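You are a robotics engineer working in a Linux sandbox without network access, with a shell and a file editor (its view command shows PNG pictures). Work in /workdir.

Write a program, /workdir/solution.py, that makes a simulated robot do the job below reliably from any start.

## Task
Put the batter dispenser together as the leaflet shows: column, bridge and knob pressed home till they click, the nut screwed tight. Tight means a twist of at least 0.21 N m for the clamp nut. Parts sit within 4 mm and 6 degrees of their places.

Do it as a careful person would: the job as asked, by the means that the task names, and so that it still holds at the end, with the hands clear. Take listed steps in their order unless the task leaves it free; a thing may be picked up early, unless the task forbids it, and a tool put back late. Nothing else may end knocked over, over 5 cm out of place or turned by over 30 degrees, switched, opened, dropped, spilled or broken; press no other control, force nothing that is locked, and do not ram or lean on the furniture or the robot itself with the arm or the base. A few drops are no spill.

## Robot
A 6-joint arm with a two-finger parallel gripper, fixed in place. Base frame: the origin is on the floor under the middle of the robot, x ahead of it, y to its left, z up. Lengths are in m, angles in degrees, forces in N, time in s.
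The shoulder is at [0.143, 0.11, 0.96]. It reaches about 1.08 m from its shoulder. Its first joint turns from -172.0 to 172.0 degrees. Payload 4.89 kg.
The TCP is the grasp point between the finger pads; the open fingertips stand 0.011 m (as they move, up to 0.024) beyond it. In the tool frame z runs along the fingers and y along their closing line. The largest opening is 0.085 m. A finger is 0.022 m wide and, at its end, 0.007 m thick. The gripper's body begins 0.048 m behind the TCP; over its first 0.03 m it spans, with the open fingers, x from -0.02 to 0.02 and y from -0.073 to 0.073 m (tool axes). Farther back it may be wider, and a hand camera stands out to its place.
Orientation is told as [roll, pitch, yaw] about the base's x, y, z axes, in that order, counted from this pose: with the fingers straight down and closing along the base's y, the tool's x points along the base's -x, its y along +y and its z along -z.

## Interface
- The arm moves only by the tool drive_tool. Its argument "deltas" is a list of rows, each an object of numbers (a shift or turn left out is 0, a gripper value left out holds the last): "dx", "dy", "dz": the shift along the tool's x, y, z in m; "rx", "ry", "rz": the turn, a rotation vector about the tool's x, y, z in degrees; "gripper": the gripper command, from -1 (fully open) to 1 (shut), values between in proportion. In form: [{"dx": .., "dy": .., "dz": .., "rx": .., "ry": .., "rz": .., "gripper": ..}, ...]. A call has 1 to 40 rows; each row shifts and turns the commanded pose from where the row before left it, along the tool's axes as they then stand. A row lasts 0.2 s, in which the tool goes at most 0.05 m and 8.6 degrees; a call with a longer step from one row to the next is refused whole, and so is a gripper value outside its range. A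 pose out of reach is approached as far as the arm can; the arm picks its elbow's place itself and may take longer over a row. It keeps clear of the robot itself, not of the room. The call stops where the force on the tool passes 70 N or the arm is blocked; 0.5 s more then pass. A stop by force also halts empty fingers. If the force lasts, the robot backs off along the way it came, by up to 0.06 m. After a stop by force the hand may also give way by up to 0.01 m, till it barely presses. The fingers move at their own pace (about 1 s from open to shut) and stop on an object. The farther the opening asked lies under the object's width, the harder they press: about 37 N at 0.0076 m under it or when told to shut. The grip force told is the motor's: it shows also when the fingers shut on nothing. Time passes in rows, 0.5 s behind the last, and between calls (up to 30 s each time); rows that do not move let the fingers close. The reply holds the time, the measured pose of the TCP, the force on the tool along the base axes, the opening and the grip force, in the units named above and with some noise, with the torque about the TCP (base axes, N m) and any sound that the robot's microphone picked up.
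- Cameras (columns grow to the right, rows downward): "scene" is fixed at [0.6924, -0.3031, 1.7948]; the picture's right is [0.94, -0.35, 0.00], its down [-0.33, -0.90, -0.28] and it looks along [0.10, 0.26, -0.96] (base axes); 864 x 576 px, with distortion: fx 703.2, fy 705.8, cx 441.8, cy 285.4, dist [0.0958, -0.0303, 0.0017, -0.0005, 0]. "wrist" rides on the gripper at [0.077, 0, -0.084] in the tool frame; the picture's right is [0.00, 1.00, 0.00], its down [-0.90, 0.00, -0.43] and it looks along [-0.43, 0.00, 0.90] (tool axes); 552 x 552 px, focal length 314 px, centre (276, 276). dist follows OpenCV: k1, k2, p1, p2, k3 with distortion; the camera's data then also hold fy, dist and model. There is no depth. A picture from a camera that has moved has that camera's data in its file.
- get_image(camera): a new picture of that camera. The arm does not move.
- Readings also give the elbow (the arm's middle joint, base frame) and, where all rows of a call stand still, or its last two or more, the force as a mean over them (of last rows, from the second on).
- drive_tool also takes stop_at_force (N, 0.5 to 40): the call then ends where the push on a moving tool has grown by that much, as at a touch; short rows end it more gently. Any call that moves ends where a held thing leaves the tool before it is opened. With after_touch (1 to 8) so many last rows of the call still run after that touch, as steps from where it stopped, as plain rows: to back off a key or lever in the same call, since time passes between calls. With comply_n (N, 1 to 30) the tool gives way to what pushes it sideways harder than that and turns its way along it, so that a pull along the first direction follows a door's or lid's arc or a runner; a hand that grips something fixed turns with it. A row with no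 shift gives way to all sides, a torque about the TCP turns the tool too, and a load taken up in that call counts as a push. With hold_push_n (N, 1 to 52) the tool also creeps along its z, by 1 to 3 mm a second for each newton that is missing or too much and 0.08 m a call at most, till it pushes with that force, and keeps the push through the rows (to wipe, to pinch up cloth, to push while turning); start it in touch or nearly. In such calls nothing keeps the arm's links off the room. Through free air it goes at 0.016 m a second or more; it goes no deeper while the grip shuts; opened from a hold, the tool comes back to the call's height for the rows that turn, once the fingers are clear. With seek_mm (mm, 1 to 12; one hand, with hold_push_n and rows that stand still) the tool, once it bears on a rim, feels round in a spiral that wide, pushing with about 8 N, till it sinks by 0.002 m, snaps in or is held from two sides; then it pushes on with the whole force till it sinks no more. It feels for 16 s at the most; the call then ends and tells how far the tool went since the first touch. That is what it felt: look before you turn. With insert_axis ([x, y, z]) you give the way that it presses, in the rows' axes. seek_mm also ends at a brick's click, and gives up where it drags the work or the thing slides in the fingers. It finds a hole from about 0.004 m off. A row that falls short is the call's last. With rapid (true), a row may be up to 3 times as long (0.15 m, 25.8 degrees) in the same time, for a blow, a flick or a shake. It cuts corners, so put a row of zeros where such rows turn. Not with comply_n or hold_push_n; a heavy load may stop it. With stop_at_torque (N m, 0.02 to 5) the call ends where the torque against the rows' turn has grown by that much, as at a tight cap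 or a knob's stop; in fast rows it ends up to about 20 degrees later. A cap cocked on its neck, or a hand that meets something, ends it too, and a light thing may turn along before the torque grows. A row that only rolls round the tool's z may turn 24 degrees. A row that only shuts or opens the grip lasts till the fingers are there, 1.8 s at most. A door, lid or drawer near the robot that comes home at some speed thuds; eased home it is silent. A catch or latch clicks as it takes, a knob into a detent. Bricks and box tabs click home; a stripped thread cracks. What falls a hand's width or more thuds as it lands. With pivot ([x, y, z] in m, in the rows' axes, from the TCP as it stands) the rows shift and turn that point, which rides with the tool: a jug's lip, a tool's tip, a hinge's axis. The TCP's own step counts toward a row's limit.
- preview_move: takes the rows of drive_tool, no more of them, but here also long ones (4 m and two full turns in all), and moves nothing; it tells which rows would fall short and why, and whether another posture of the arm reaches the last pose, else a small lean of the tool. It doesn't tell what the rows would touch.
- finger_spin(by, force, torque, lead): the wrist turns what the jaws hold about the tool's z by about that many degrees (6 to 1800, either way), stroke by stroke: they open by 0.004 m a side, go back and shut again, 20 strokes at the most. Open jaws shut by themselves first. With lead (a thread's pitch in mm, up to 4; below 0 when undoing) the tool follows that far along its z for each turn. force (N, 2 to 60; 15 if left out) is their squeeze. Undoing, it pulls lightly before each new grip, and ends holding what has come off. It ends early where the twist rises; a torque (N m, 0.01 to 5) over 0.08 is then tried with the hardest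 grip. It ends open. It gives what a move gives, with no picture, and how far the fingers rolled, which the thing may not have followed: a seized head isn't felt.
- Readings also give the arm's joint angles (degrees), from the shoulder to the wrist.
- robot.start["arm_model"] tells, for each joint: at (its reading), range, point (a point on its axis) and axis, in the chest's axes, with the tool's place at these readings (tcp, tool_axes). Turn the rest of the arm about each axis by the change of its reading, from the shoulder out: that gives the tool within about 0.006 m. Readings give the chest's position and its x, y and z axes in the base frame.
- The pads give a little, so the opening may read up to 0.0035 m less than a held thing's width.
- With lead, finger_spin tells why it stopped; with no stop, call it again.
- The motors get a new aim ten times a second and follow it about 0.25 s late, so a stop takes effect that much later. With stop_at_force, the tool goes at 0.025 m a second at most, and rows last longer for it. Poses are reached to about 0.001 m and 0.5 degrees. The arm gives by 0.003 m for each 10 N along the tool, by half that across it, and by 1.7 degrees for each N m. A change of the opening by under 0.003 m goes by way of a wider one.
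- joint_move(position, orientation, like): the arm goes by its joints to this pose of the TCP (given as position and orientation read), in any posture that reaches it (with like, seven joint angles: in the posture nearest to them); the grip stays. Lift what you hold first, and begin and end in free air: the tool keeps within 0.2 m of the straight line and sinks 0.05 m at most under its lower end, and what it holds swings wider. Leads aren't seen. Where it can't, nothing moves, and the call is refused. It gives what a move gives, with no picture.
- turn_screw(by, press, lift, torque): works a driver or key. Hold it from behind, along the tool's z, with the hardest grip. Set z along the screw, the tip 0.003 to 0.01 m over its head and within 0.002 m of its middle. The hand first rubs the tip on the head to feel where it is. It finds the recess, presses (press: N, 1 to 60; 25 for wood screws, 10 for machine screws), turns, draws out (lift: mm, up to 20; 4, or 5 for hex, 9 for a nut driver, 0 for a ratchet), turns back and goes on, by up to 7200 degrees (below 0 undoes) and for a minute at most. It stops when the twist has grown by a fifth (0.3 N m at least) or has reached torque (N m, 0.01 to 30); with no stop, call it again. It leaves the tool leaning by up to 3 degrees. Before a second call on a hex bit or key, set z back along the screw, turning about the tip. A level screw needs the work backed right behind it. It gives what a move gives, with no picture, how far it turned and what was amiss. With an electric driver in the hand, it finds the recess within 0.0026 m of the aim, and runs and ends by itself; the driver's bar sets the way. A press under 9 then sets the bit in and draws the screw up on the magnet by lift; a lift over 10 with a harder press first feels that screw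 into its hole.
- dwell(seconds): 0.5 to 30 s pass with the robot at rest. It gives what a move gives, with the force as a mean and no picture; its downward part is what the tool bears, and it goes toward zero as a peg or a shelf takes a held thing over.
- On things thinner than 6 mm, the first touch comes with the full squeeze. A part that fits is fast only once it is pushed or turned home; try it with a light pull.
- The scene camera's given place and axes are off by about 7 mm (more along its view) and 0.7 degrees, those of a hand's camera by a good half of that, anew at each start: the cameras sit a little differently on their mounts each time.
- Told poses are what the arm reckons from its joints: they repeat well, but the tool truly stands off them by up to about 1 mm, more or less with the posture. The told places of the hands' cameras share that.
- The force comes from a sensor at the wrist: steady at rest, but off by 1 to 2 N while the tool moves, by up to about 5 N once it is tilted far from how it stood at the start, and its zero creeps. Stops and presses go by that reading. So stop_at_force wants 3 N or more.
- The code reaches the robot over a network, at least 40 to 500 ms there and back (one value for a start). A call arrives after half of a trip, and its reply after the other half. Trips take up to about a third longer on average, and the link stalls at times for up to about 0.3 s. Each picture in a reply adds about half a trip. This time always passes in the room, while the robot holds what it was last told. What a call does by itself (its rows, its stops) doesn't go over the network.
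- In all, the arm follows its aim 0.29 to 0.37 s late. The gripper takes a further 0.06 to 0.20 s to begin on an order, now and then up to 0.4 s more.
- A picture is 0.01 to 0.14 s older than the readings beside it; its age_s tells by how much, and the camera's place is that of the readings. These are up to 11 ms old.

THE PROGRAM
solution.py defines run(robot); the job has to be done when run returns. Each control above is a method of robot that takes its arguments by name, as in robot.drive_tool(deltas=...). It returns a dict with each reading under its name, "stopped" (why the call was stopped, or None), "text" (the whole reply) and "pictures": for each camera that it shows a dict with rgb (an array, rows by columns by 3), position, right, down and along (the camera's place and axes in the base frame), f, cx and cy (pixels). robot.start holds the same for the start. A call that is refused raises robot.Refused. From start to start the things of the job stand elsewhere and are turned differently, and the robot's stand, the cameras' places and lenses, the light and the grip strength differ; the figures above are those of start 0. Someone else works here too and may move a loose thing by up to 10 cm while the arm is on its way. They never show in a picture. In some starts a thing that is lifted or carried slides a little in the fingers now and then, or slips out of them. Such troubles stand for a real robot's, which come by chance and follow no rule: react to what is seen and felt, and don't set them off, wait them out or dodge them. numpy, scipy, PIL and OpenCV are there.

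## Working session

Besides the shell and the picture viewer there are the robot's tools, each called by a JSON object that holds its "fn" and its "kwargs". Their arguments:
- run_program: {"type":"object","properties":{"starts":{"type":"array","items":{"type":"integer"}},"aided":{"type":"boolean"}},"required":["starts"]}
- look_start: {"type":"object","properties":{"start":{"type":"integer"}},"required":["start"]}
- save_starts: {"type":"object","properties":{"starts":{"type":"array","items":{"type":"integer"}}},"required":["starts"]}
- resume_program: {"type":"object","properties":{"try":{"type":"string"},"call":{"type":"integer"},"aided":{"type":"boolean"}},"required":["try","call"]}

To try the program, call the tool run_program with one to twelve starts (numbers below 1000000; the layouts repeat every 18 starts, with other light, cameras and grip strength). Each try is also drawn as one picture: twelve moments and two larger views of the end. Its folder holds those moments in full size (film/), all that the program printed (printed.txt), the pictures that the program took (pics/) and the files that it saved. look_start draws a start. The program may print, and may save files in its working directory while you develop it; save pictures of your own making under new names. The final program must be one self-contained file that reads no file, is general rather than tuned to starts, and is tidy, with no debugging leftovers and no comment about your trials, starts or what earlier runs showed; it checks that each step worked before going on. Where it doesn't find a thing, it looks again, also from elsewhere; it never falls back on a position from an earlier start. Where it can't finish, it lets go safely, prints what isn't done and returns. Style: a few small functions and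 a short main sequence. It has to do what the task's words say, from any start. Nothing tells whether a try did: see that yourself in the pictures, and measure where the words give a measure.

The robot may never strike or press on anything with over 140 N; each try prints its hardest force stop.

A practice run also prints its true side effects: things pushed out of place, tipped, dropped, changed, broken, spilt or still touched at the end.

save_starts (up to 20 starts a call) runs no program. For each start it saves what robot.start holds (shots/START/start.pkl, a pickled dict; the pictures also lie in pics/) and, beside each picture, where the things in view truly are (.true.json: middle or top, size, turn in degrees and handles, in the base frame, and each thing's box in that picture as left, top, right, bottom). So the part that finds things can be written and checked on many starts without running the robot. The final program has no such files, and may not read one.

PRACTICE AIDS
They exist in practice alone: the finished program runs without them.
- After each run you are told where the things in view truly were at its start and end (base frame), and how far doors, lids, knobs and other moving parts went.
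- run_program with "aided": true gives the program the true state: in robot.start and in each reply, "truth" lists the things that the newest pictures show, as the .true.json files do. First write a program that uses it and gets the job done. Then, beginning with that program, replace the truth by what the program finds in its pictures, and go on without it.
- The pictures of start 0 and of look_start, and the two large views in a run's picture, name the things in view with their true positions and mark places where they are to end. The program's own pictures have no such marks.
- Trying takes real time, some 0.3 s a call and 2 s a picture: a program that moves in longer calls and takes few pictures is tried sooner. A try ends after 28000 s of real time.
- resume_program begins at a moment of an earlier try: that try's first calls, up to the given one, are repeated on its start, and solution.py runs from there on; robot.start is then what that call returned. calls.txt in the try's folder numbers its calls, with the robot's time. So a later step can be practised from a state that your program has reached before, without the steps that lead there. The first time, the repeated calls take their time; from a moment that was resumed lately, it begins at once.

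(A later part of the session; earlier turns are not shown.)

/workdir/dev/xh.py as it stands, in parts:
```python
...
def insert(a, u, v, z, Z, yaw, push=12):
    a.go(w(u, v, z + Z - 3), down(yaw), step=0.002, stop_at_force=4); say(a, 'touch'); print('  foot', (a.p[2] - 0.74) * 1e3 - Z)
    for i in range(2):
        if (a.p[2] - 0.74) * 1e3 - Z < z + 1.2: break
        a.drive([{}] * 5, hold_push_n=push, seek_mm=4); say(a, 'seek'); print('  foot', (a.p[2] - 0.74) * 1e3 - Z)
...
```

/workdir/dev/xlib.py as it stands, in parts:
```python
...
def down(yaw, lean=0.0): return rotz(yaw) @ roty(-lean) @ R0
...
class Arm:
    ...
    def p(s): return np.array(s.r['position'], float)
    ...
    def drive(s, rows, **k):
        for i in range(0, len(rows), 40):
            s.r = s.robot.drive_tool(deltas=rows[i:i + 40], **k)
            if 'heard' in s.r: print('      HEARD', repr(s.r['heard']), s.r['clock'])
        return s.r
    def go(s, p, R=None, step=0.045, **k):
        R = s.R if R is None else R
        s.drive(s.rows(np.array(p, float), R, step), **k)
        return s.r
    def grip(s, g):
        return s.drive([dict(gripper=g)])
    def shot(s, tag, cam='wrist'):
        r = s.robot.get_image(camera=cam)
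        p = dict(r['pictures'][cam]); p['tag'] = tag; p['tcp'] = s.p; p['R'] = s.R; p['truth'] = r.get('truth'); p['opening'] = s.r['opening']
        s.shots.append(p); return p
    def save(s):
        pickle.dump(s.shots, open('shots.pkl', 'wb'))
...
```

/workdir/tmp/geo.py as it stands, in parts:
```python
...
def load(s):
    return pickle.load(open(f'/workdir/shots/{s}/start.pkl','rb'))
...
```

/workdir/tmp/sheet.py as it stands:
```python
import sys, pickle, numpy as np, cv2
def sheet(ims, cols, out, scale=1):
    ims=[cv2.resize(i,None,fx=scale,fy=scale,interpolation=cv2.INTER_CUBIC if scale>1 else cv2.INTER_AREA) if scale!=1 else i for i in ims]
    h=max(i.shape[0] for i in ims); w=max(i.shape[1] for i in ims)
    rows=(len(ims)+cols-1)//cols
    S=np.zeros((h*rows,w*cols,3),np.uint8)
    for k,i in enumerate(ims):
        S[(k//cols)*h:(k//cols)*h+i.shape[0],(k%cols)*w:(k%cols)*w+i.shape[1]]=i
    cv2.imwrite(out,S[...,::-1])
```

View /workdir/tmp/a.png

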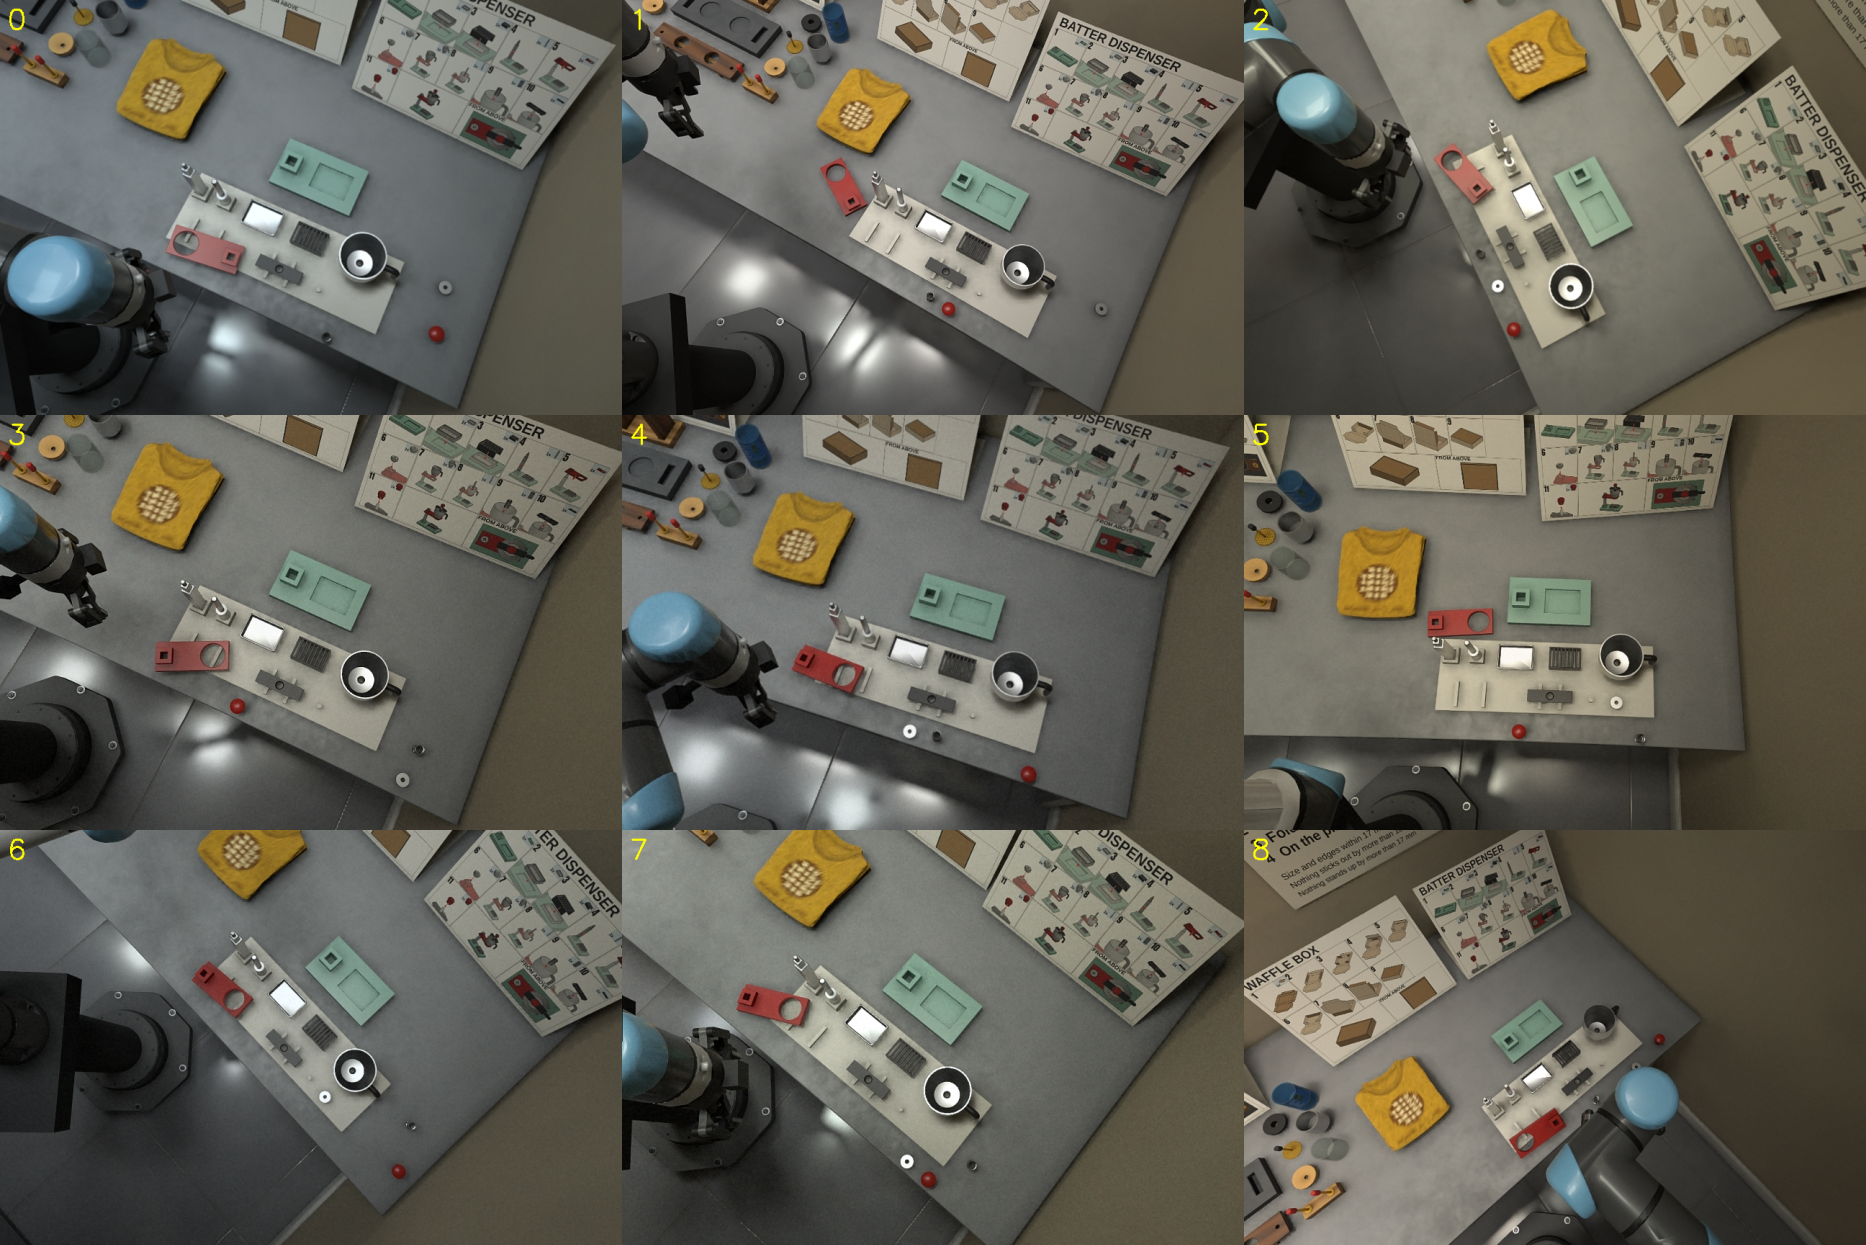

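View /workdir/tmp/b.png

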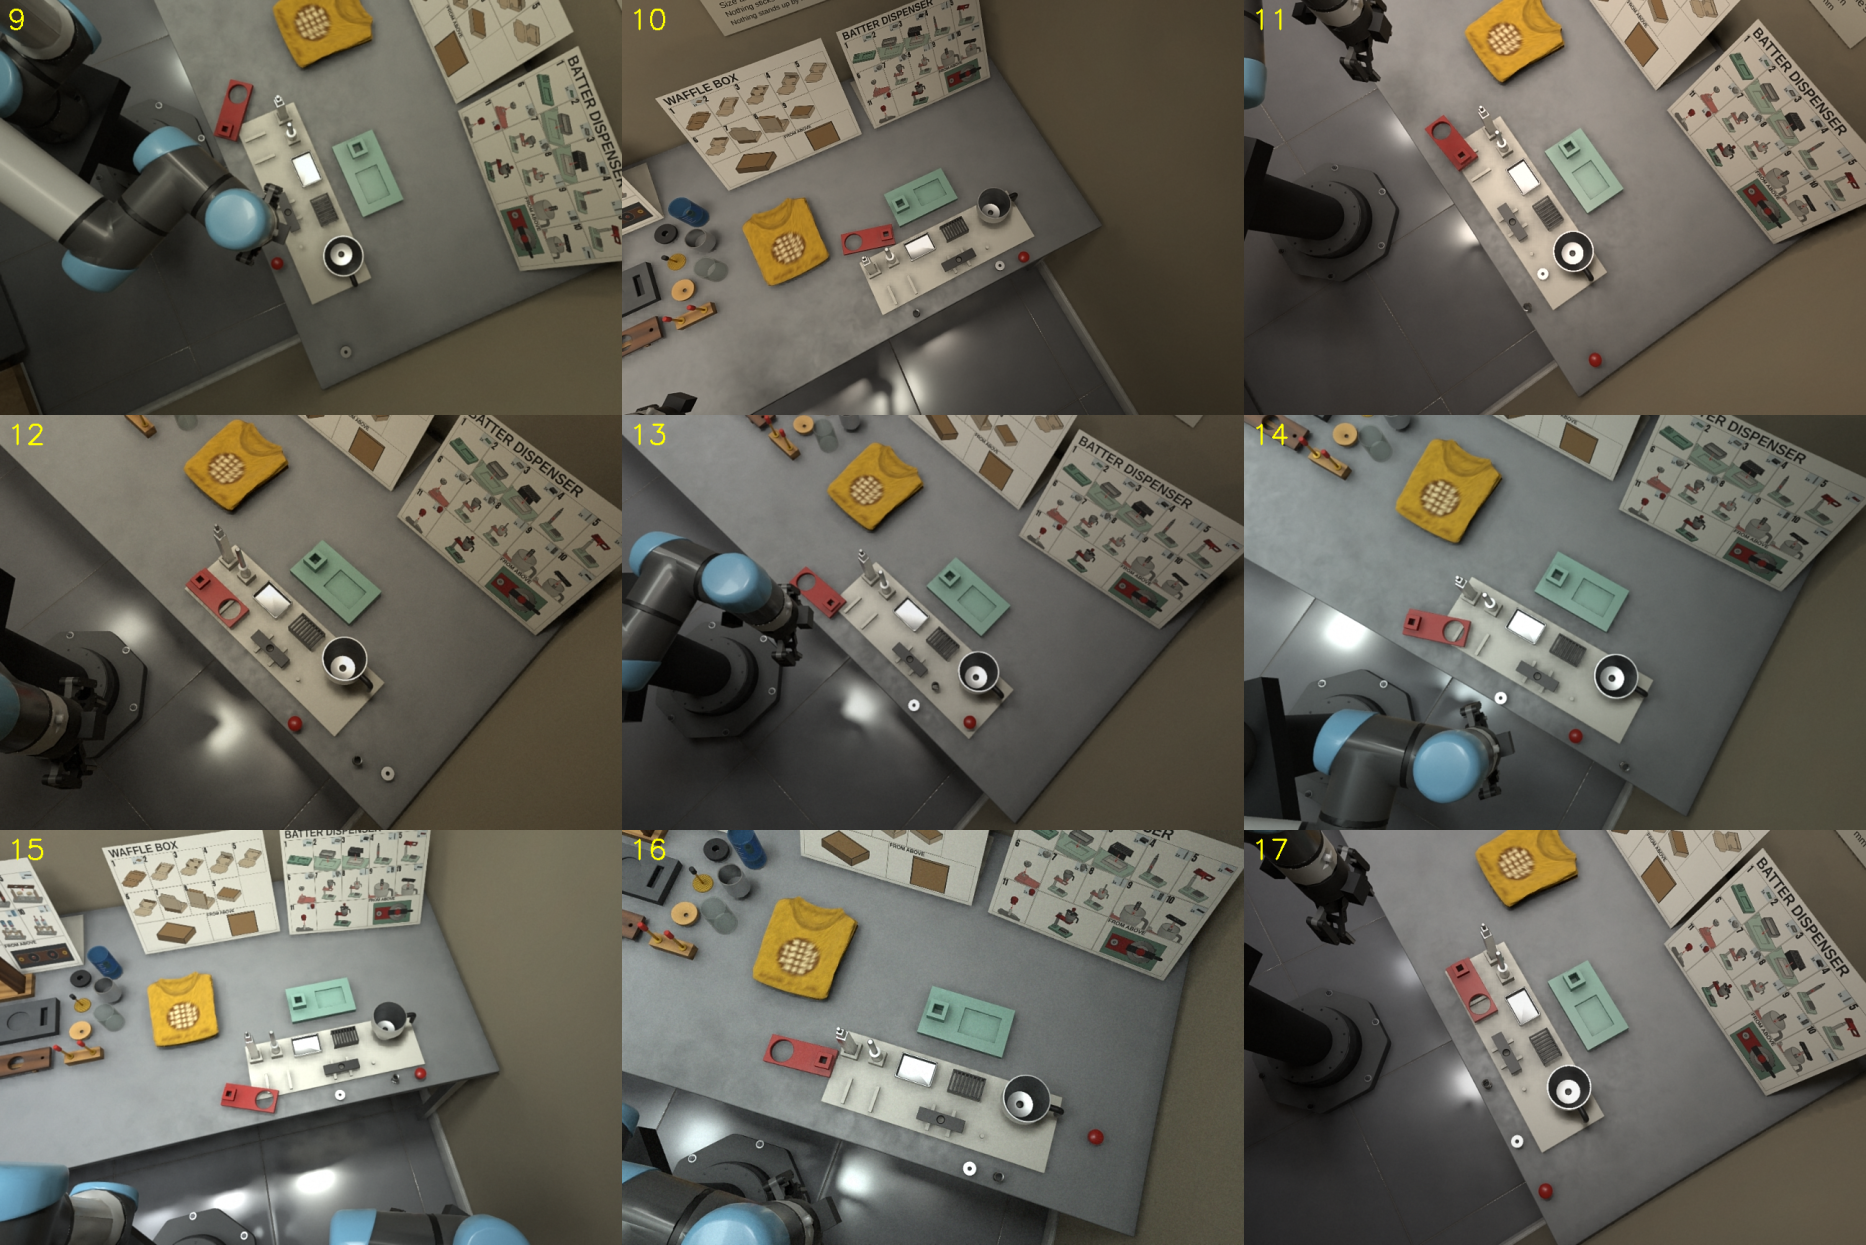

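```bash
cd /workdir; cat > dev/x12.py <<'E'
def run(robot):
    a = Arm(robot)
    c = robot.start['pictures']['scene']; print(c['position'], c['along'])
    C = np.array(c['position']); A = np.array(c['along'])
    P = C + A * 0.50
    print(P)
    a.go(np.r_[a.p[:2], 1.2])
    a.go(np.r_[0.6, 0.0, 1.2], down(0))
    z = np.array([1.0, 0.3, 0]); z -= A * (z @ A); z /= np.linalg.norm(z)
    R = np.c_[np.cross(A, z), A, z]
    Rv = np.c_[A, np.cross(z, A), z]
    a.go(P + 0.1 * z, Rv); a.drive([{}] * 2); print(a.r['joint angles'], a.p); a.shot('yz', 'scene')
    a.grip(0.3); a.shot('yz30', 'scene')
    a.grip(1); a.shot('yz0', 'scene')
    a.drive([dict(rz=15)] * 6 + [{}] * 2); a.shot('xz', 'scene')
    a.drive([dict(rz=-15)] * 12 + [{}] * 2); a.shot('xz2', 'scene')
    a.drive([dict(rz=-15)] * 4 + [{}] * 2); a.shot('back', 'scene')
    a.save()
E
cat dev/xlib.py dev/x12.py > solution.py
```

```text
(no output)
```

{"fn": "run_program", "kwargs": {"starts": [0]}}

```text
start 0: the program ran to its end; ended at 21 s after 15 calls; force stops 0; side effects: none; picture: runs/015_start0/film.png
truly, at the start (base frame, m): drip pan middle [0.682, -0.011, 0.757], turned -45.0 degrees; drip grate middle [0.76, -0.088, 0.761], turned -45.0 degrees; ring arm middle [0.552, -0.036, 0.772], turned 143.0 degrees; batter hopper middle [0.85, -0.187, 0.801], turned -45.0 degrees; plunger rod middle [0.622, 0.05, 0.822], turned -45.0 degrees; return spring middle [0.722, -0.285, 0.758], turned -42.0 degrees; stand column middle [0.581, 0.091, 0.833], turned -45.0 degrees; clamp nut middle [0.984, -0.278, 0.748], turned 8.0 degrees; guide bridge middle [0.68, -0.127, 0.759], turned -45.0 degrees; plunger knob middle [0.928, -0.354, 0.755], turned -45.0 degrees;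 draining board middle [0.704, -0.088, 0.755], turned -45.0 degrees
truly, at the end (base frame, m): drip grate middle [0.76, -0.088, 0.761], turned -45.0 degrees; ring arm middle [0.552, -0.036, 0.772], turned 143.0 degrees; batter hopper middle [0.85, -0.187, 0.801], turned -45.0 degrees; plunger rod middle [0.622, 0.05, 0.822], turned -45.0 degrees; return spring middle [0.722, -0.285, 0.758], turned -42.0 degrees; stand column middle [0.581, 0.091, 0.833], turned -45.0 degrees; clamp nut middle [0.984, -0.278, 0.748], turned 8.0 degrees; guide bridge middle [0.68, -0.127, 0.759], turned -45.0 degrees; plunger knob middle [0.928, -0.354, 0.755], turned -45.0 degrees
[ 0.6924 -0.3031  1.7948] [ 0.0958  0.2596 -0.961 ]
[ 0.7403 -0.1733  1.3143]
[-34.3, 31.5, 0.0, 77.7, 213.3, 42.2, 23.9] [ 0.8361 -0.1495  1.33  ]
```

```bash
cd /workdir; cat > tmp/h1.py <<'E'
import sys; sys.path.insert(0,'tmp')
from sheet import *
import pickle
S=pickle.load(open('runs/015_start0/shots.pkl','rb'))
def proj(p,P):
    R=np.c_[p['right'],p['down'],p['along']]
    Q=(P-p['position'])@R
    K=np.array([[p['f'],0,p['cx']],[0,p['fy'],p['cy']],[0,0,1]])
    return cv2.projectPoints(Q,np.zeros(3),np.zeros(3),K,p['dist'])[0][:,0]
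def ortho(p,ax,off=0,s=2.4):
    zs=np.arange(-300*s,40*s)/s; hs=np.arange(-120*s,120*s)/s
    Z,H=np.meshgrid(zs,hs); P=np.zeros((Z.size,3)); P[:,2]=Z.ravel(); P[:,ax]=H.ravel(); P[:,1-ax]=off
    uv=proj(p,p['tcp']+P@p['R'].T/1000).reshape(*Z.shape,2).astype(np.float32)
    im=cv2.remap((255*(p['rgb']/255)**0.55).astype(np.uint8),uv[...,0],uv[...,1],cv2.INTER_CUBIC)
    for z in range(-300,40,20):
        for h in range(-120,121,20):
            c=(int((z+300)*s),int((h+120)*s)); cv2.drawMarker(im,c,(0,255,255),cv2.MARKER_CROSS,5)
            if z==-300: cv2.putText(im,str(h),(c[0]+3,c[1]+4),0,0.35,(255,255,0))
            if h==-100: cv2.putText(im,str(z),(c[0]-12,c[1]-4),0,0.35,(255,255,0))
    return im
sheet([ortho(S[0],1),ortho(S[1],1),ortho(S[3],0),ortho(S[4],0)],2,'tmp/a.png')
sheet([ortho(S[2],1),ortho(S[5],1)],2,'tmp/b.png')
E
python tmp/h1.py
```

```text
(no output)
```

View /workdir/tmp/a.png

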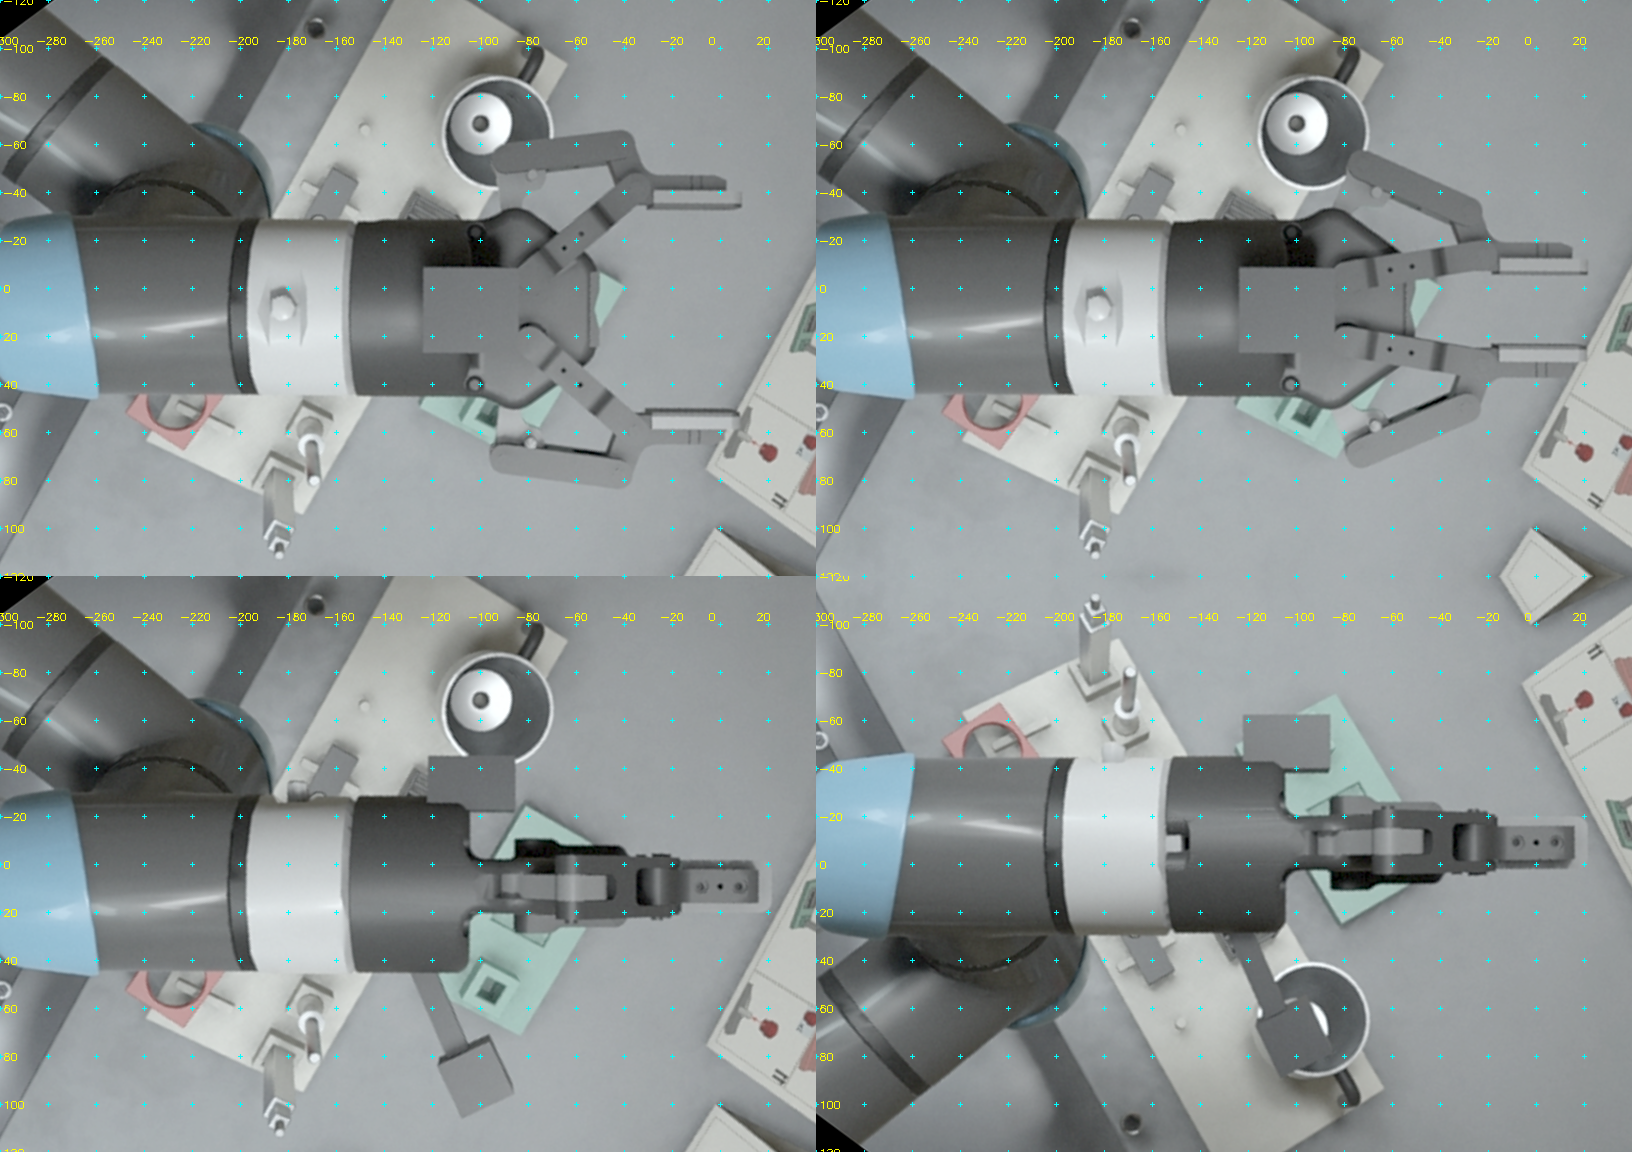

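```bash
cd /workdir
mkdir -p dev/src; cat > dev/src/a_geometry.py <<'E'
"""Puts the batter dispenser together. Lengths are in mm, angles in degrees, forces in N."""
from collections import namedtuple
from functools import lru_cache
from itertools import combinations, product

import cv2
import numpy as np
from numpy.linalg import inv, norm
from scipy.optimize import least_squares
from scipy.spatial.transform import Rotation


# ---------------------------------------------------------------- frames and shapes

def pose(x=0, y=0, z=0, rx=0, ry=0, rz=0):
    """The frame that is shifted by x, y, z and turned by the rotation vector rx, ry, rz."""
    frame = np.eye(4)
    frame[:3, :3] = cv2.Rodrigues(np.radians([rx, ry, rz]))[0]
    frame[:3, 3] = x, y, z
    return frame


def numbers(frame):
    """The six numbers from which pose() makes this frame."""
    return np.r_[frame[:3, 3], Rotation.from_matrix(frame[:3, :3]).as_rotvec(degrees=True)]


def put(frame, points):
    return points @ frame[:3, :3].T + frame[:3, 3]


def unit(vectors):
    return vectors / np.maximum(norm(vectors, axis=-1, keepdims=True), 1e-9)


def line(a, b):
    """Samples along a straight edge: each row is a point and the edge's direction there."""
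    count = int(np.clip(norm(b - a) / 3, 2, 16))
    share = (np.arange(count)[:, None] + 0.5) / count
    return np.c_[a + share * (b - a), np.tile(unit(b - a), (count, 1))]


def beyond(*excesses):
    """The signed distance to a body, from the distances past each of its bounds."""
    return np.sqrt(sum(np.maximum(e, 0) ** 2 for e in excesses)) + np.minimum(np.max(excesses, axis=0), 0)


class Block:
    def __init__(self, length, width, low, high, x=0, y=0):
        self.centre = np.array([x, y, (low + high) / 2])
        self.half = np.array([length, width, high - low]) / 2

    def distance(self, points, open_top=False):
        x, y, z = (points - self.centre).T
        return beyond(abs(x) - self.half[0], abs(y) - self.half[1], (-z if open_top else abs(z)) - self.half[2])

    def edges(self):
        corners = self.centre + self.half * np.array(list(product((-1, 1), repeat=3)))
        return [line(a, b) for a, b in combinations(corners, 2) if np.count_nonzero(a != b) == 1]

    def flanks(self, eye):
        return []


class Cone:
    def __init__(self, foot, head, low, high, x=0, y=0):
        self.centre = np.array([x, y, (low + high) / 2])
        self.half = np.array([max(foot, head), max(foot, head), high - low]) / 2
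        self.radius, self.slope = (foot + head) / 4, (head - foot) / 2 / (high - low)

    def rim(self, angle, side):
        z = side * self.half[2]
        radius = self.radius + self.slope * z
        return self.centre + np.stack([radius * np.cos(angle), radius * np.sin(angle), z + 0 * angle], axis=-1)

    def distance(self, points, open_top=False):
        x, y, z = (points - self.centre).T
        radius = self.radius + self.slope * np.clip(z, -self.half[2], self.half[2])
        return beyond((np.hypot(x, y) - radius) / np.hypot(1, self.slope), (-z if open_top else abs(z)) - self.half[2])

    def edges(self):
        angle = np.linspace(0, 2 * np.pi, int(np.clip(self.radius * 2.5, 14, 48)), endpoint=False)
        return [np.c_[self.rim(angle, side), -np.sin(angle), np.cos(angle), 0 * angle] for side in (-1, 1)]

    def flanks(self, eye):
        """The two lines where the round side turns away from the eye."""
        x, y, z = eye - self.centre
        share = (self.radius + self.slope * z) / max(np.hypot(x, y), 1e-6)
        angles = [np.arctan2(y, x) + side * np.arccos(share) for side in (-1, 1) if abs(share) < 1]
        return [line(self.rim(angle, -1), self.rim(angle, 1)) for angle in angles]


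class Shape:
    """Solids, less hollows that are open to the top."""

    def __init__(self, *solids, hollows=()):
        self.solids, self.hollows = solids, tuple(hollows)
        self.low = np.min([s.centre - s.half for s in solids], axis=0)
        self.high = np.max([s.centre + s.half for s in solids], axis=0)
        edges = np.vstack([edge for body in solids + self.hollows for edge in body.edges()])
        across = unit(np.cross(edges[:, 3:], np.where(abs(edges[:, 5:]) < 0.5, [0, 0, 1], [1, 0, 0])))
        around = [np.cos(a) * across + np.sin(a) * np.cross(edges[:, 3:], across) for a in np.radians(range(15, 360, 30))]
        filled = sum(self.distance(edges[:, :3] + 0.3 * way) < 0 for way in around)
        self.creases = edges[filled % 6 != 0]

    def distance(self, points):
        inside = np.min([solid.distance(points) for solid in self.solids], axis=0)
        return np.max([inside] + [-hollow.distance(points, True) for hollow in self.hollows], axis=0)

    def outline(self, eye):
        return np.vstack([self.creases] + [flank for solid in self.solids for flank in solid.flanks(eye)])


def distances(things, points, limit):
    """How far each point is from the nearest of the things (pairs of shape and frame), up to the limit."""
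    found = np.full(len(points), float(limit))
    for shape, frame in things:
        local = put(inv(frame), points)
        near = ((local > shape.low - limit) & (local < shape.high + limit)).all(axis=1)
        if near.any():
            found[near] = np.minimum(found[near], shape.distance(local[near]))
    return found


E
cat > dev/src/b_parts.py <<'E'
# ---------------------------------------------------------------- the parts, each with its foot at z = 0

SHAPES = {
    "base": Shape(Block(190, 110, 0, 20), Block(40, 40, 20, 42, -65),
                  hollows=[Block(20.6, 20.6, 6, 42, -65), Block(82, 58, 14, 20, 30)]),
    "board": Shape(Block(480, 160, 0, 8), Block(36, 36, 8, 28, -214, 40), Block(32, 32, 8, 30, -156, 40),
                   Block(7.5, 55, 8, 18, -195, -43.5), Block(7.5, 55, 8, 18, -135, -43.5),
                   Block(7, 50, 8, 18, -10, -44), Block(7, 50, 8, 18, 30, -44), Cone(10, 10, 8, 22, 100, -47),
                   hollows=[Block(22, 22, 8, 28, -214, 40), Cone(14, 14, 8, 30, -156, 40)]),
    "pan": Shape(Block(80, 56, 0, 18), hollows=[Block(75, 51, 4, 18)]),
    "grate": Shape(Block(71, 4, 0, 26, 0, -22), Block(71, 4, 0, 26, 0, 22), Block(71, 48, 22, 26)),
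    "column": Shape(Block(20, 20, 0, 130), Block(14, 14, 130, 153), Cone(8, 8, 153, 170)),
    "arm": Shape(Block(147, 60, 0, 12), Block(32, 32, 12, 24, -53.5),
                 hollows=[Cone(50.5, 50.5, 0, 12, 41.5), Block(15, 15, 0, 24, -53.5)]),
    "nut": Shape(Cone(19, 19, 0, 4), Cone(28, 28, 4, 16), hollows=[Cone(8.6, 8.6, 0, 16)]),
    "hopper": Shape(Cone(48, 48, 0, 22), Cone(56, 90, 22, 65), Cone(90, 90, 65, 107),
                    Block(32, 11, 87, 93, 58), Cone(12, 12, 45, 90, 75),
                    hollows=[Cone(16, 16, 0, 24), Cone(50, 84, 24, 65), Cone(84, 84, 65, 107)]),
    "rod": Shape(Cone(12, 12, 0, 138), Cone(12, 9, 138, 140), Cone(24, 24, 18, 22), Cone(22, 22, 55, 58)),
    "spring": Shape(Cone(19, 19, 0, 36), hollows=[Cone(14, 14, 0, 36)]),
    "bridge": Shape(Block(98, 26, 8, 19), Block(6, 20, 0, 8, -37), Block(6, 20, 0, 8, 37),
                    hollows=[Cone(13.5, 13.5, 8, 17), Cone(13.5, 17, 17, 19)]),
    "knob": Shape(Cone(23, 23, 0, 10), Cone(30, 30, 10, 25), Cone(30, 18, 25, 30)),
}


def fingertip(opening):
    """How far the fingertips stand beyond the TCP."""
    return min(24.6, np.sqrt(57.15 ** 2 - (opening / 2 - 5) ** 2) - 32.1)


@lru_cache(maxsize=None)
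def hand(opening):
    """The gripper with its camera, in the tool's frame."""
    tip, inner = fingertip(opening), opening / 2
    fingers = [block for side in (-1, 1) for block in (
        Block(22, 7, tip - 38, tip, y=side * (inner + 3.5)),
        Block(16, 13, tip - 42, tip - 5, y=side * (inner + 6.5)),
        Block(36, 31, -50, tip - 42, y=side * (inner + 15.5)))]
    return Shape(Block(38, 138, -104, -48), Block(24, 36, -120, -83, -43), Block(58, 26, -122, -84, 67),
                 Cone(76, 76, -170, -102), *fingers)


E
cat > dev/src/c_vision.py <<'E'
# ---------------------------------------------------------------- seeing

RAY = np.r_[np.arange(1, 60, 2.0), np.arange(62, 260, 4.0)]


class View:
    """One picture, with the place of its camera."""

    def __init__(self, picture, own=()):
        self.own = list(own)
        self.frame = pose(*np.multiply(picture["position"], 1000))
        self.frame[:3, :3] = Rotation.from_matrix(np.c_[picture["right"], picture["down"], picture["along"]]).as_matrix()
        self.lens = np.array([[picture["f"], 0, picture["cx"]], [0, picture.get("fy", picture["f"]), picture["cy"]], [0, 0, 1]])
        rgb = cv2.undistort(picture["rgb"], self.lens, np.asarray(picture["dist"])) if "dist" in picture else picture["rgb"]
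        self.image = cv2.GaussianBlur(rgb.astype(np.float32), (0, 0), 0.7)
        across, down = (cv2.Sobel(self.image, -1, *order, scale=1 / 8) for order in ((1, 0), (0, 1)))
        slope = across + 1j * down
        strength = (abs(slope) ** 2).sum(axis=2)
        self.grain = np.sqrt(np.median(strength))
        # Squaring doubles the angle, so that an edge counts alike whichever of its sides is the brighter.
        self.field = ((slope ** 2).sum(axis=2) / (strength + (3 * self.grain + 2) ** 2)).astype(np.complex64)

    def project(self, frames, points):
        """The pixels (column + 1j * row) at which the points of one or many frames show."""
        matrix = (self.lens @ inv(self.frame)[:3] @ frames).astype(points.dtype)
        seen = matrix[..., :3] @ points.T + matrix[..., 3:]
        return (seen[..., 0, :] + 1j * seen[..., 1, :]) / np.maximum(seen[..., 2, :], 1)

    def normals(self, frames, edges):
        """The pixels of edge samples, and the directions across the edges there."""
        pixels = self.project(frames, edges[:, :3])
        along = self.project(frames, edges[:, :3] + edges[:, 3:]) - pixels
        return pixels, 1j * along / (abs(along) + 1e-6)

    def shows(self, pixels):
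        rows, columns = self.field.shape
        return (abs(pixels.real - columns / 2) < columns / 2 - 4) & (abs(pixels.imag - rows / 2) < rows / 2 - 4)

    def visible(self, shape, frame, others):
        """The samples of a shape's edges that this picture can show."""
        edges = shape.outline(put(inv(frame), self.frame[:3, 3]))
        edges = edges[self.shows(self.project(frame, edges[:, :3]))]
        points = put(frame, edges[:, :3])
        sight = self.frame[:3, 3] - points
        reach = np.minimum(RAY, norm(sight, axis=1, keepdims=True) - 35)
        rays = points[:, None] + reach[..., None] * unit(sight)[:, None]
        depth = distances([(shape, frame), *others, *self.own], rays.reshape(-1, 3), 0)
        return edges[depth.reshape(len(edges), len(RAY)).min(axis=1) > -0.12]

    def agreement(self, frames, edges):
        """For each frame, how well the picture's edges run along the given ones (about 0 by chance, 1 at best)."""
        pixels, across = self.normals(frames, edges.astype(np.float32))
        shown = self.shows(pixels)
        pixels = np.where(shown, pixels + (0.5 + 0.5j), 0)
        return (shown * self.field[pixels.imag.astype(int), pixels.real.astype(int)] * across.conj() ** 2).real.sum(axis=-1)

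    def snap(self, frame, edges, reach):
        """For each sample, the offset to the likeliest edge in the picture within reach; nan where there is none."""
        pixels, across = self.normals(frame, edges)
        steps = np.arange(-reach - 1, reach + 1.1, 0.5)
        profile = 0
        for aside in (-1.2j, 0, 1.2j):
            grid = (pixels[:, None] + (steps + aside) * across[:, None]).astype(np.complex64)
            profile = profile + cv2.remap(self.image, grid.real, grid.imag, cv2.INTER_CUBIC, borderMode=cv2.BORDER_REPLICATE) / 3
        slope = norm(profile[:, 2:] - profile[:, :-2], axis=2)
        left, middle, right = slope[:, :-2], slope[:, 1:-1], slope[:, 2:]
        peak = (middle >= left) & (middle > right) & (middle > 2.5 * self.grain + 1)
        offsets = steps[2:-2] + 0.25 * (left - right) / np.minimum(left - 2 * middle + right, -1e-6)
        best = (peak * np.sqrt(middle) * np.exp(-0.7 * (steps[2:-2] / reach) ** 2)).argmax(axis=1)
        return np.where(peak.any(axis=1), offsets[np.arange(len(best)), best], np.nan)


def fit(shape, frame, views, others, slack, reaches=(5, 3, 2), mount_slack=(0,) * 6):
    """Move a shape till its edges lie on those in the pictures. slack tells how far each of its six
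    numbers may be off, mount_slack the same for the camera on its mount. Gives both corrected frames."""
    spread = np.r_[slack, mount_slack].astype(float)
    free = np.diag(spread)[:, spread > 0]
    state = np.zeros(free.shape[1])

    def seen_by(view, values):
        change = free @ values
        return view.frame @ inv(view.frame @ pose(*change[6:])) @ frame @ pose(*change[:6])

    def misfit(values):
        return np.concatenate([((view.project(seen_by(view, values), points) - pixels) * across.conj()).real
                               for view, points, pixels, across in marks] + [0.7 * values])

    samples = [(view, view.visible(shape, frame, others)) for view in views]
    for reach in reaches:
        marks = []
        for view, edges in (pair for pair in samples if len(pair[1])):
            pixels, across = view.normals(seen_by(view, state), edges)
            offsets = view.snap(seen_by(view, state), edges, reach)
            found = np.isfinite(offsets)
            marks.append((view, edges[found, :3], (pixels + offsets * across)[found], across[found]))
        for _ in range(4):
            error = misfit(state)
            weight = 1 / (1 + (error * 5 / reach) ** 2)
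            weight[-len(state):] = 1
            slopes = np.array([(misfit(state + 1e-3 * step) - error) / 1e-3 for step in np.eye(len(state))])
            state = state - np.linalg.solve(slopes * weight @ slopes.T, slopes @ (weight * error))
    change = free @ state
    return frame @ pose(*change[:6]), pose(*change[6:])


def support(shape, frame, views, others):
    """The share of a shape's visible edges that the pictures bear out."""
    hits = total = 0
    for view in views:
        edges = view.visible(shape, frame, others)
        if len(edges):
            pixels, across = view.normals(frame, edges)
            along = (view.field[np.rint(pixels.imag).astype(int), np.rint(pixels.real).astype(int)] * across.conj() ** 2).real
            hits += np.count_nonzero((abs(view.snap(frame, edges, 1.5)) < 1.2) & (along > 0.1))
            total += len(edges)
    return hits / (total + 10)


E
cat > dev/build.py <<'E'
import glob, sys, re
final = 'final' in sys.argv
src = ''.join(open(f).read() for f in sorted(glob.glob('/workdir/dev/src/*.py')) if not (final and 'z_dev' in f))
if final: src = ''.join(l for l in src.splitlines(True) if not l.rstrip().endswith('# DEV')).rstrip() + '\n'
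open('/workdir/dev/lib.py' if 'lib' in sys.argv else '/workdir/solution.py', 'w').write(src)
print(len(src.splitlines()), 'lines')
E
python dev/build.py lib
cat > dev/t.py <<'E'
import sys, pickle, time, json; sys.path[:0]=['/workdir/tmp','/workdir/dev']
from lib import *
from sheet import sheet
np.set_printoptions(suppress=True, precision=2, linewidth=160)
def over(v, items, others=(), k=4, pad=14, box=None, gam=0.75, dots=True):
    px=[v.project(f, v.visible(s,f,[o for o in list(items)+list(others) if o[0] is not s])[:,:3]) for s,f in items]
    px=np.concatenate(px)
    if box is None:
        if not len(px): return np.zeros((50,50,3),np.uint8)
        box=(int(max(0,px.real.min()-pad)),int(max(0,px.imag.min()-pad)),int(px.real.max()+pad),int(px.imag.max()+pad))
    x0,y0,x1,y1=box
    if k>20: k=k/max(x1-x0,y1-y0)
    im=cv2.resize((255*(np.clip(v.image[y0:y1,x0:x1],0,255)/255)**gam).astype(np.uint8),None,fx=k,fy=k,interpolation=cv2.INTER_CUBIC)
    if dots:
      for u in (px-(x0+1j*y0)+.5+.5j)*k-.5-.5j: cv2.circle(im,(int(u.real*8),int(u.imag*8)),9,(255,255,0),-1,cv2.LINE_AA,3)
    return im
E
python - <<'E'
import pickle
for r in ('004','005','007','008','010','012','013'):
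    S=pickle.load(open(f'/workdir/runs/{r}_start5/shots.pkl','rb'))
    print(r,[(i,s['tag']) for i,s in enumerate(S)])
E
python -c "
import json
for t in json.load(open('/workdir/shots/5/pics/000_scene.true.json'))['things']: print(t['name'],t['centre'],t['size'],t['yaw'],t['foot_top_z'])"
```

```text
285 lines
004 [(0, 'base'), (1, 'base'), (2, 'base'), (3, 'base'), (4, 'base'), (5, 'base'), (6, 'base'), (7, 'socket'), (8, 'socket'), (9, 'recess'), (10, 'pan'), (11, 'pan'), (12, 'grate'), (13, 'grate'), (14, 'bridge'), (15, 'bridge'), (16, 'hopper'), (17, 'hopper'), (18, 'column'), (19, 'column'), (20, 'rod'), (21, 'rod'), (22, 'arm'), (23, 'arm'), (24, 'spring'), (25, 'spring'), (26, 'nut'), (27, 'nut'), (28, 'knob'), (29, 'knob'), (30, 'bridge'), (31, 'hopper'), (32, 'colrod'), (33, 'colrod'), (34, 'grate')]
005 [(0, 'base'), (1, 'base'), (2, 'base'), (3, 'base'), (4, 'base'), (5, 'base'), (6, 'base'), (7, 'arm'), (8, 'arm'), (9, 'spring'), (10, 'spring'), (11, 'nut'), (12, 'nut'), (13, 'knob'), (14, 'knob'), (15, 'bridge'), (16, 'hopper'), (17, 'colrod'), (18, 'colrod'), (19, 'grate')]
007 [(0, 'grip'), (1, 'lift'), (2, 'over'), (3, 'left'), (4, 'grip'), (5, 'lift'), (6, 'over'), (7, 'left'), (8, 'grip'), (9, 'lift'), (10, 'over'), (11, 'pressed'), (12, 'left'), (13, 's')]
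008 [(0, 'left'), (1, 'grip'), (2, 'lift'), (3, 'over'), (4, 'placed'), (5, 'left'), (6, 'grip'), (7, 'lift'), (8, 'over'), (9, 'placed'), (10, 'spun')]
010 [(0, 'left'), (1, 'grip'), (2, 'lift'), (3, 'over'), (4, 'placed'), (5, 'spun'), (6, 'spun'), (7, 'spun'), (8, 'spun')]
012 [(0, 'up'), (1, 'grip'), (2, 'lift'), (3, 'over'), (4, 'left'), (5, 'grip'), (6, 'lift'), (7, 'over'), (8, 'left')]
013 [(0, 'grip'), (1, 'lift'), (2, 'over'), (3, 'placed'), (4, 'left'), (5, 'grip'), (6, 'lift'), (7, 'over'), (8, 'placed'), (9, 'placed'), (10, 'left'), (11, 'grip'), (12, 'lift'), (13, 'over'), (14, 'placed'), (15, 'left'), (16, 'side')]
drip pan [0.612, 0.06, 0.757] [0.08, 0.056, 0.018] -45.0 [0.748, 0.766]
drip grate [0.689, -0.018, 0.761] [0.071, 0.048, 0.026] -45.0 [0.748, 0.774]
ring arm [0.573, 0.21, 0.752] [0.147, 0.06, 0.024] -40.0 [0.74, 0.764]
batter hopper [0.779, -0.116, 0.801] [0.126, 0.09, 0.107] -45.0 [0.748, 0.855]
plunger rod [0.551, 0.121, 0.822] [0.024, 0.024, 0.14] -45.0 [0.752, 0.892]
return spring [0.69, -0.251, 0.758] [0.02, 0.02, 0.036] -55.0 [0.74, 0.776]
stand column [0.51, 0.162, 0.833] [0.02, 0.02, 0.17] -45.0 [0.748, 0.918]
clamp nut [0.706, -0.164, 0.756] [0.028, 0.028, 0.016] 135.0 [0.748, 0.764]
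guide bridge [0.609, -0.056, 0.759] [0.098, 0.026, 0.019] -45.0 [0.75, 0.769]
plunger knob [0.51, -0.065, 0.755] [0.03, 0.03, 0.03] -138.0 [0.74, 0.77]
draining board [0.633, -0.018, 0.755] [0.48, 0.16, 0.03] -45.0 [0.74, 0.77]
```

```bash
cd /workdir; cat > tmp/v1.py <<'E'
import sys; sys.path.insert(0,'/workdir/dev')
from t import *
S=pickle.load(open('runs/004_start5/shots.pkl','rb'))+pickle.load(open('runs/005_start5/shots.pkl','rb'))
def mk(s):
    T=np.eye(4); T[:3,:3]=s['R']; T[:3,3]=s['tcp']*1000
    return View(s,[(hand(round(s['opening']*1000)),T)])
V=[mk(s) for s in S]
B=pose(632.9,-17.7,740,0,0,-45)
W={'board':B,'base':B@pose(0,175),'pan':B@pose(-70,40,8),'grate':B@pose(40,40,8),'column':B@pose(-214,40,8),'rod':B@pose(-156,40,12),'hopper':B@pose(155,33,8),'bridge':B@pose(10,-44,10),
'arm':pose(573,210,740,0,0,-40),'spring':pose(690,-251,740),'nut':pose(706,-164,748),'knob':pose(510,-65,740)}
oth=lambda n:[(SHAPES[k],f) for k,f in W.items() if k!=n]
t=time.time()
for it in range(2):
    W['base'],m=fit(SHAPES['base'],W['base'],V[:7],oth('base'),(10,10,10,0,0,2),(14,8,5,3,2,2) if it==0 else (3,2,2),(5,5,5,.5,.5,.5))
    print(numbers(inv(B)@W['base']),numbers(m),time.time()-t)
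    for v in V: v.frame=v.frame@m
print('support',support(SHAPES['base'],W['base'],V[:7],oth('base')), [round(v.grain,2) for v in V[:3]])
ims=[]
for n in W:
    if n in('base','board'): continue
    vs=[v for v,s in zip(V,S) if s['tag']==n or (s['tag']=='colrod' and n in('column','rod'))]
    t=time.time()
    f,_=fit(SHAPES[n],W[n],vs,oth(n),(3,3,1,0,0,2 if n not in('nut','knob','spring','rod') else 0))
    print(n,numbers(inv(W[n])@f),[round(support(SHAPES[n],f,[v],oth(n)),2) for v in vs],round(time.time()-t,2)); W[n]=f
    ims+=[over(v,[(SHAPES[n],f)],oth(n),k=380) for v in (vs[0],vs[1],vs[-1])]
sheet(ims[:15],5,'tmp/a.png'); sheet(ims[15:],5,'tmp/b.png')
pickle.dump(W,open('tmp/W5.pkl','wb'))
E
python tmp/v1.py
```

```text
[ -0.95 174.54   0.18   0.     0.     0.21] [ 5.04 -3.74  1.48  0.17  0.58 -0.13] 0.29218029975891113
[ -0.96 174.53   0.14   0.     0.     0.32] [-0.12 -0.12  0.02 -0.02  0.04 -0.11] 0.503960132598877
support 0.8423253868674195 [np.float32(1.45), np.float32(1.4), np.float32(1.31)]
pan [-0.28 -0.06 -0.77  0.    0.    0.03] [np.float64(0.56), np.float64(0.6)] 0.07
grate [-0.38 -0.88  0.02  0.    0.    0.29] [np.float64(0.88), np.float64(0.71), np.float64(0.76), np.float64(0.62)] 0.14
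column [-0.41 -0.7  -0.31  0.    0.    1.34] [np.float64(0.75), np.float64(0.82), np.float64(0.71), np.float64(0.71), np.float64(0.47), np.float64(0.66)] 0.14
rod [-0.39 -0.66  0.3   0.    0.    0.  ] [np.float64(0.82), np.float64(0.71), np.float64(0.68), np.float64(0.66), np.float64(0.53), np.float64(0.36)] 0.14
hopper [-0.51 -0.22  0.54  0.    0.    0.49] [np.float64(0.34), np.float64(0.43), 0.0, np.float64(0.35)] 0.22
bridge [-0.35 -0.65  0.3   0.    0.    0.3 ] [np.float64(0.82), np.float64(0.76), np.float64(0.73), np.float64(0.68)] 0.12
arm [-0.57 -0.32  0.73  0.    0.    0.2 ] [np.float64(0.91), np.float64(0.85), np.float64(0.91), np.float64(0.89)] 0.16
spring [-0.16 -0.37  0.26  0.    0.    0.  ] [0.0, 0.0, np.float64(0.63), np.float64(0.47)] 0.03
nut [ 0.16 -0.27  0.1   0.    0.    0.  ] [np.float64(0.65), np.float64(0.57), np.float64(0.45), np.float64(0.48)] 0.07
knob [-0.28 -0.45  0.18  0.    0.    0.  ] [np.float64(0.61), np.float64(0.61), np.float64(0.63), np.float64(0.55)] 0.09
```

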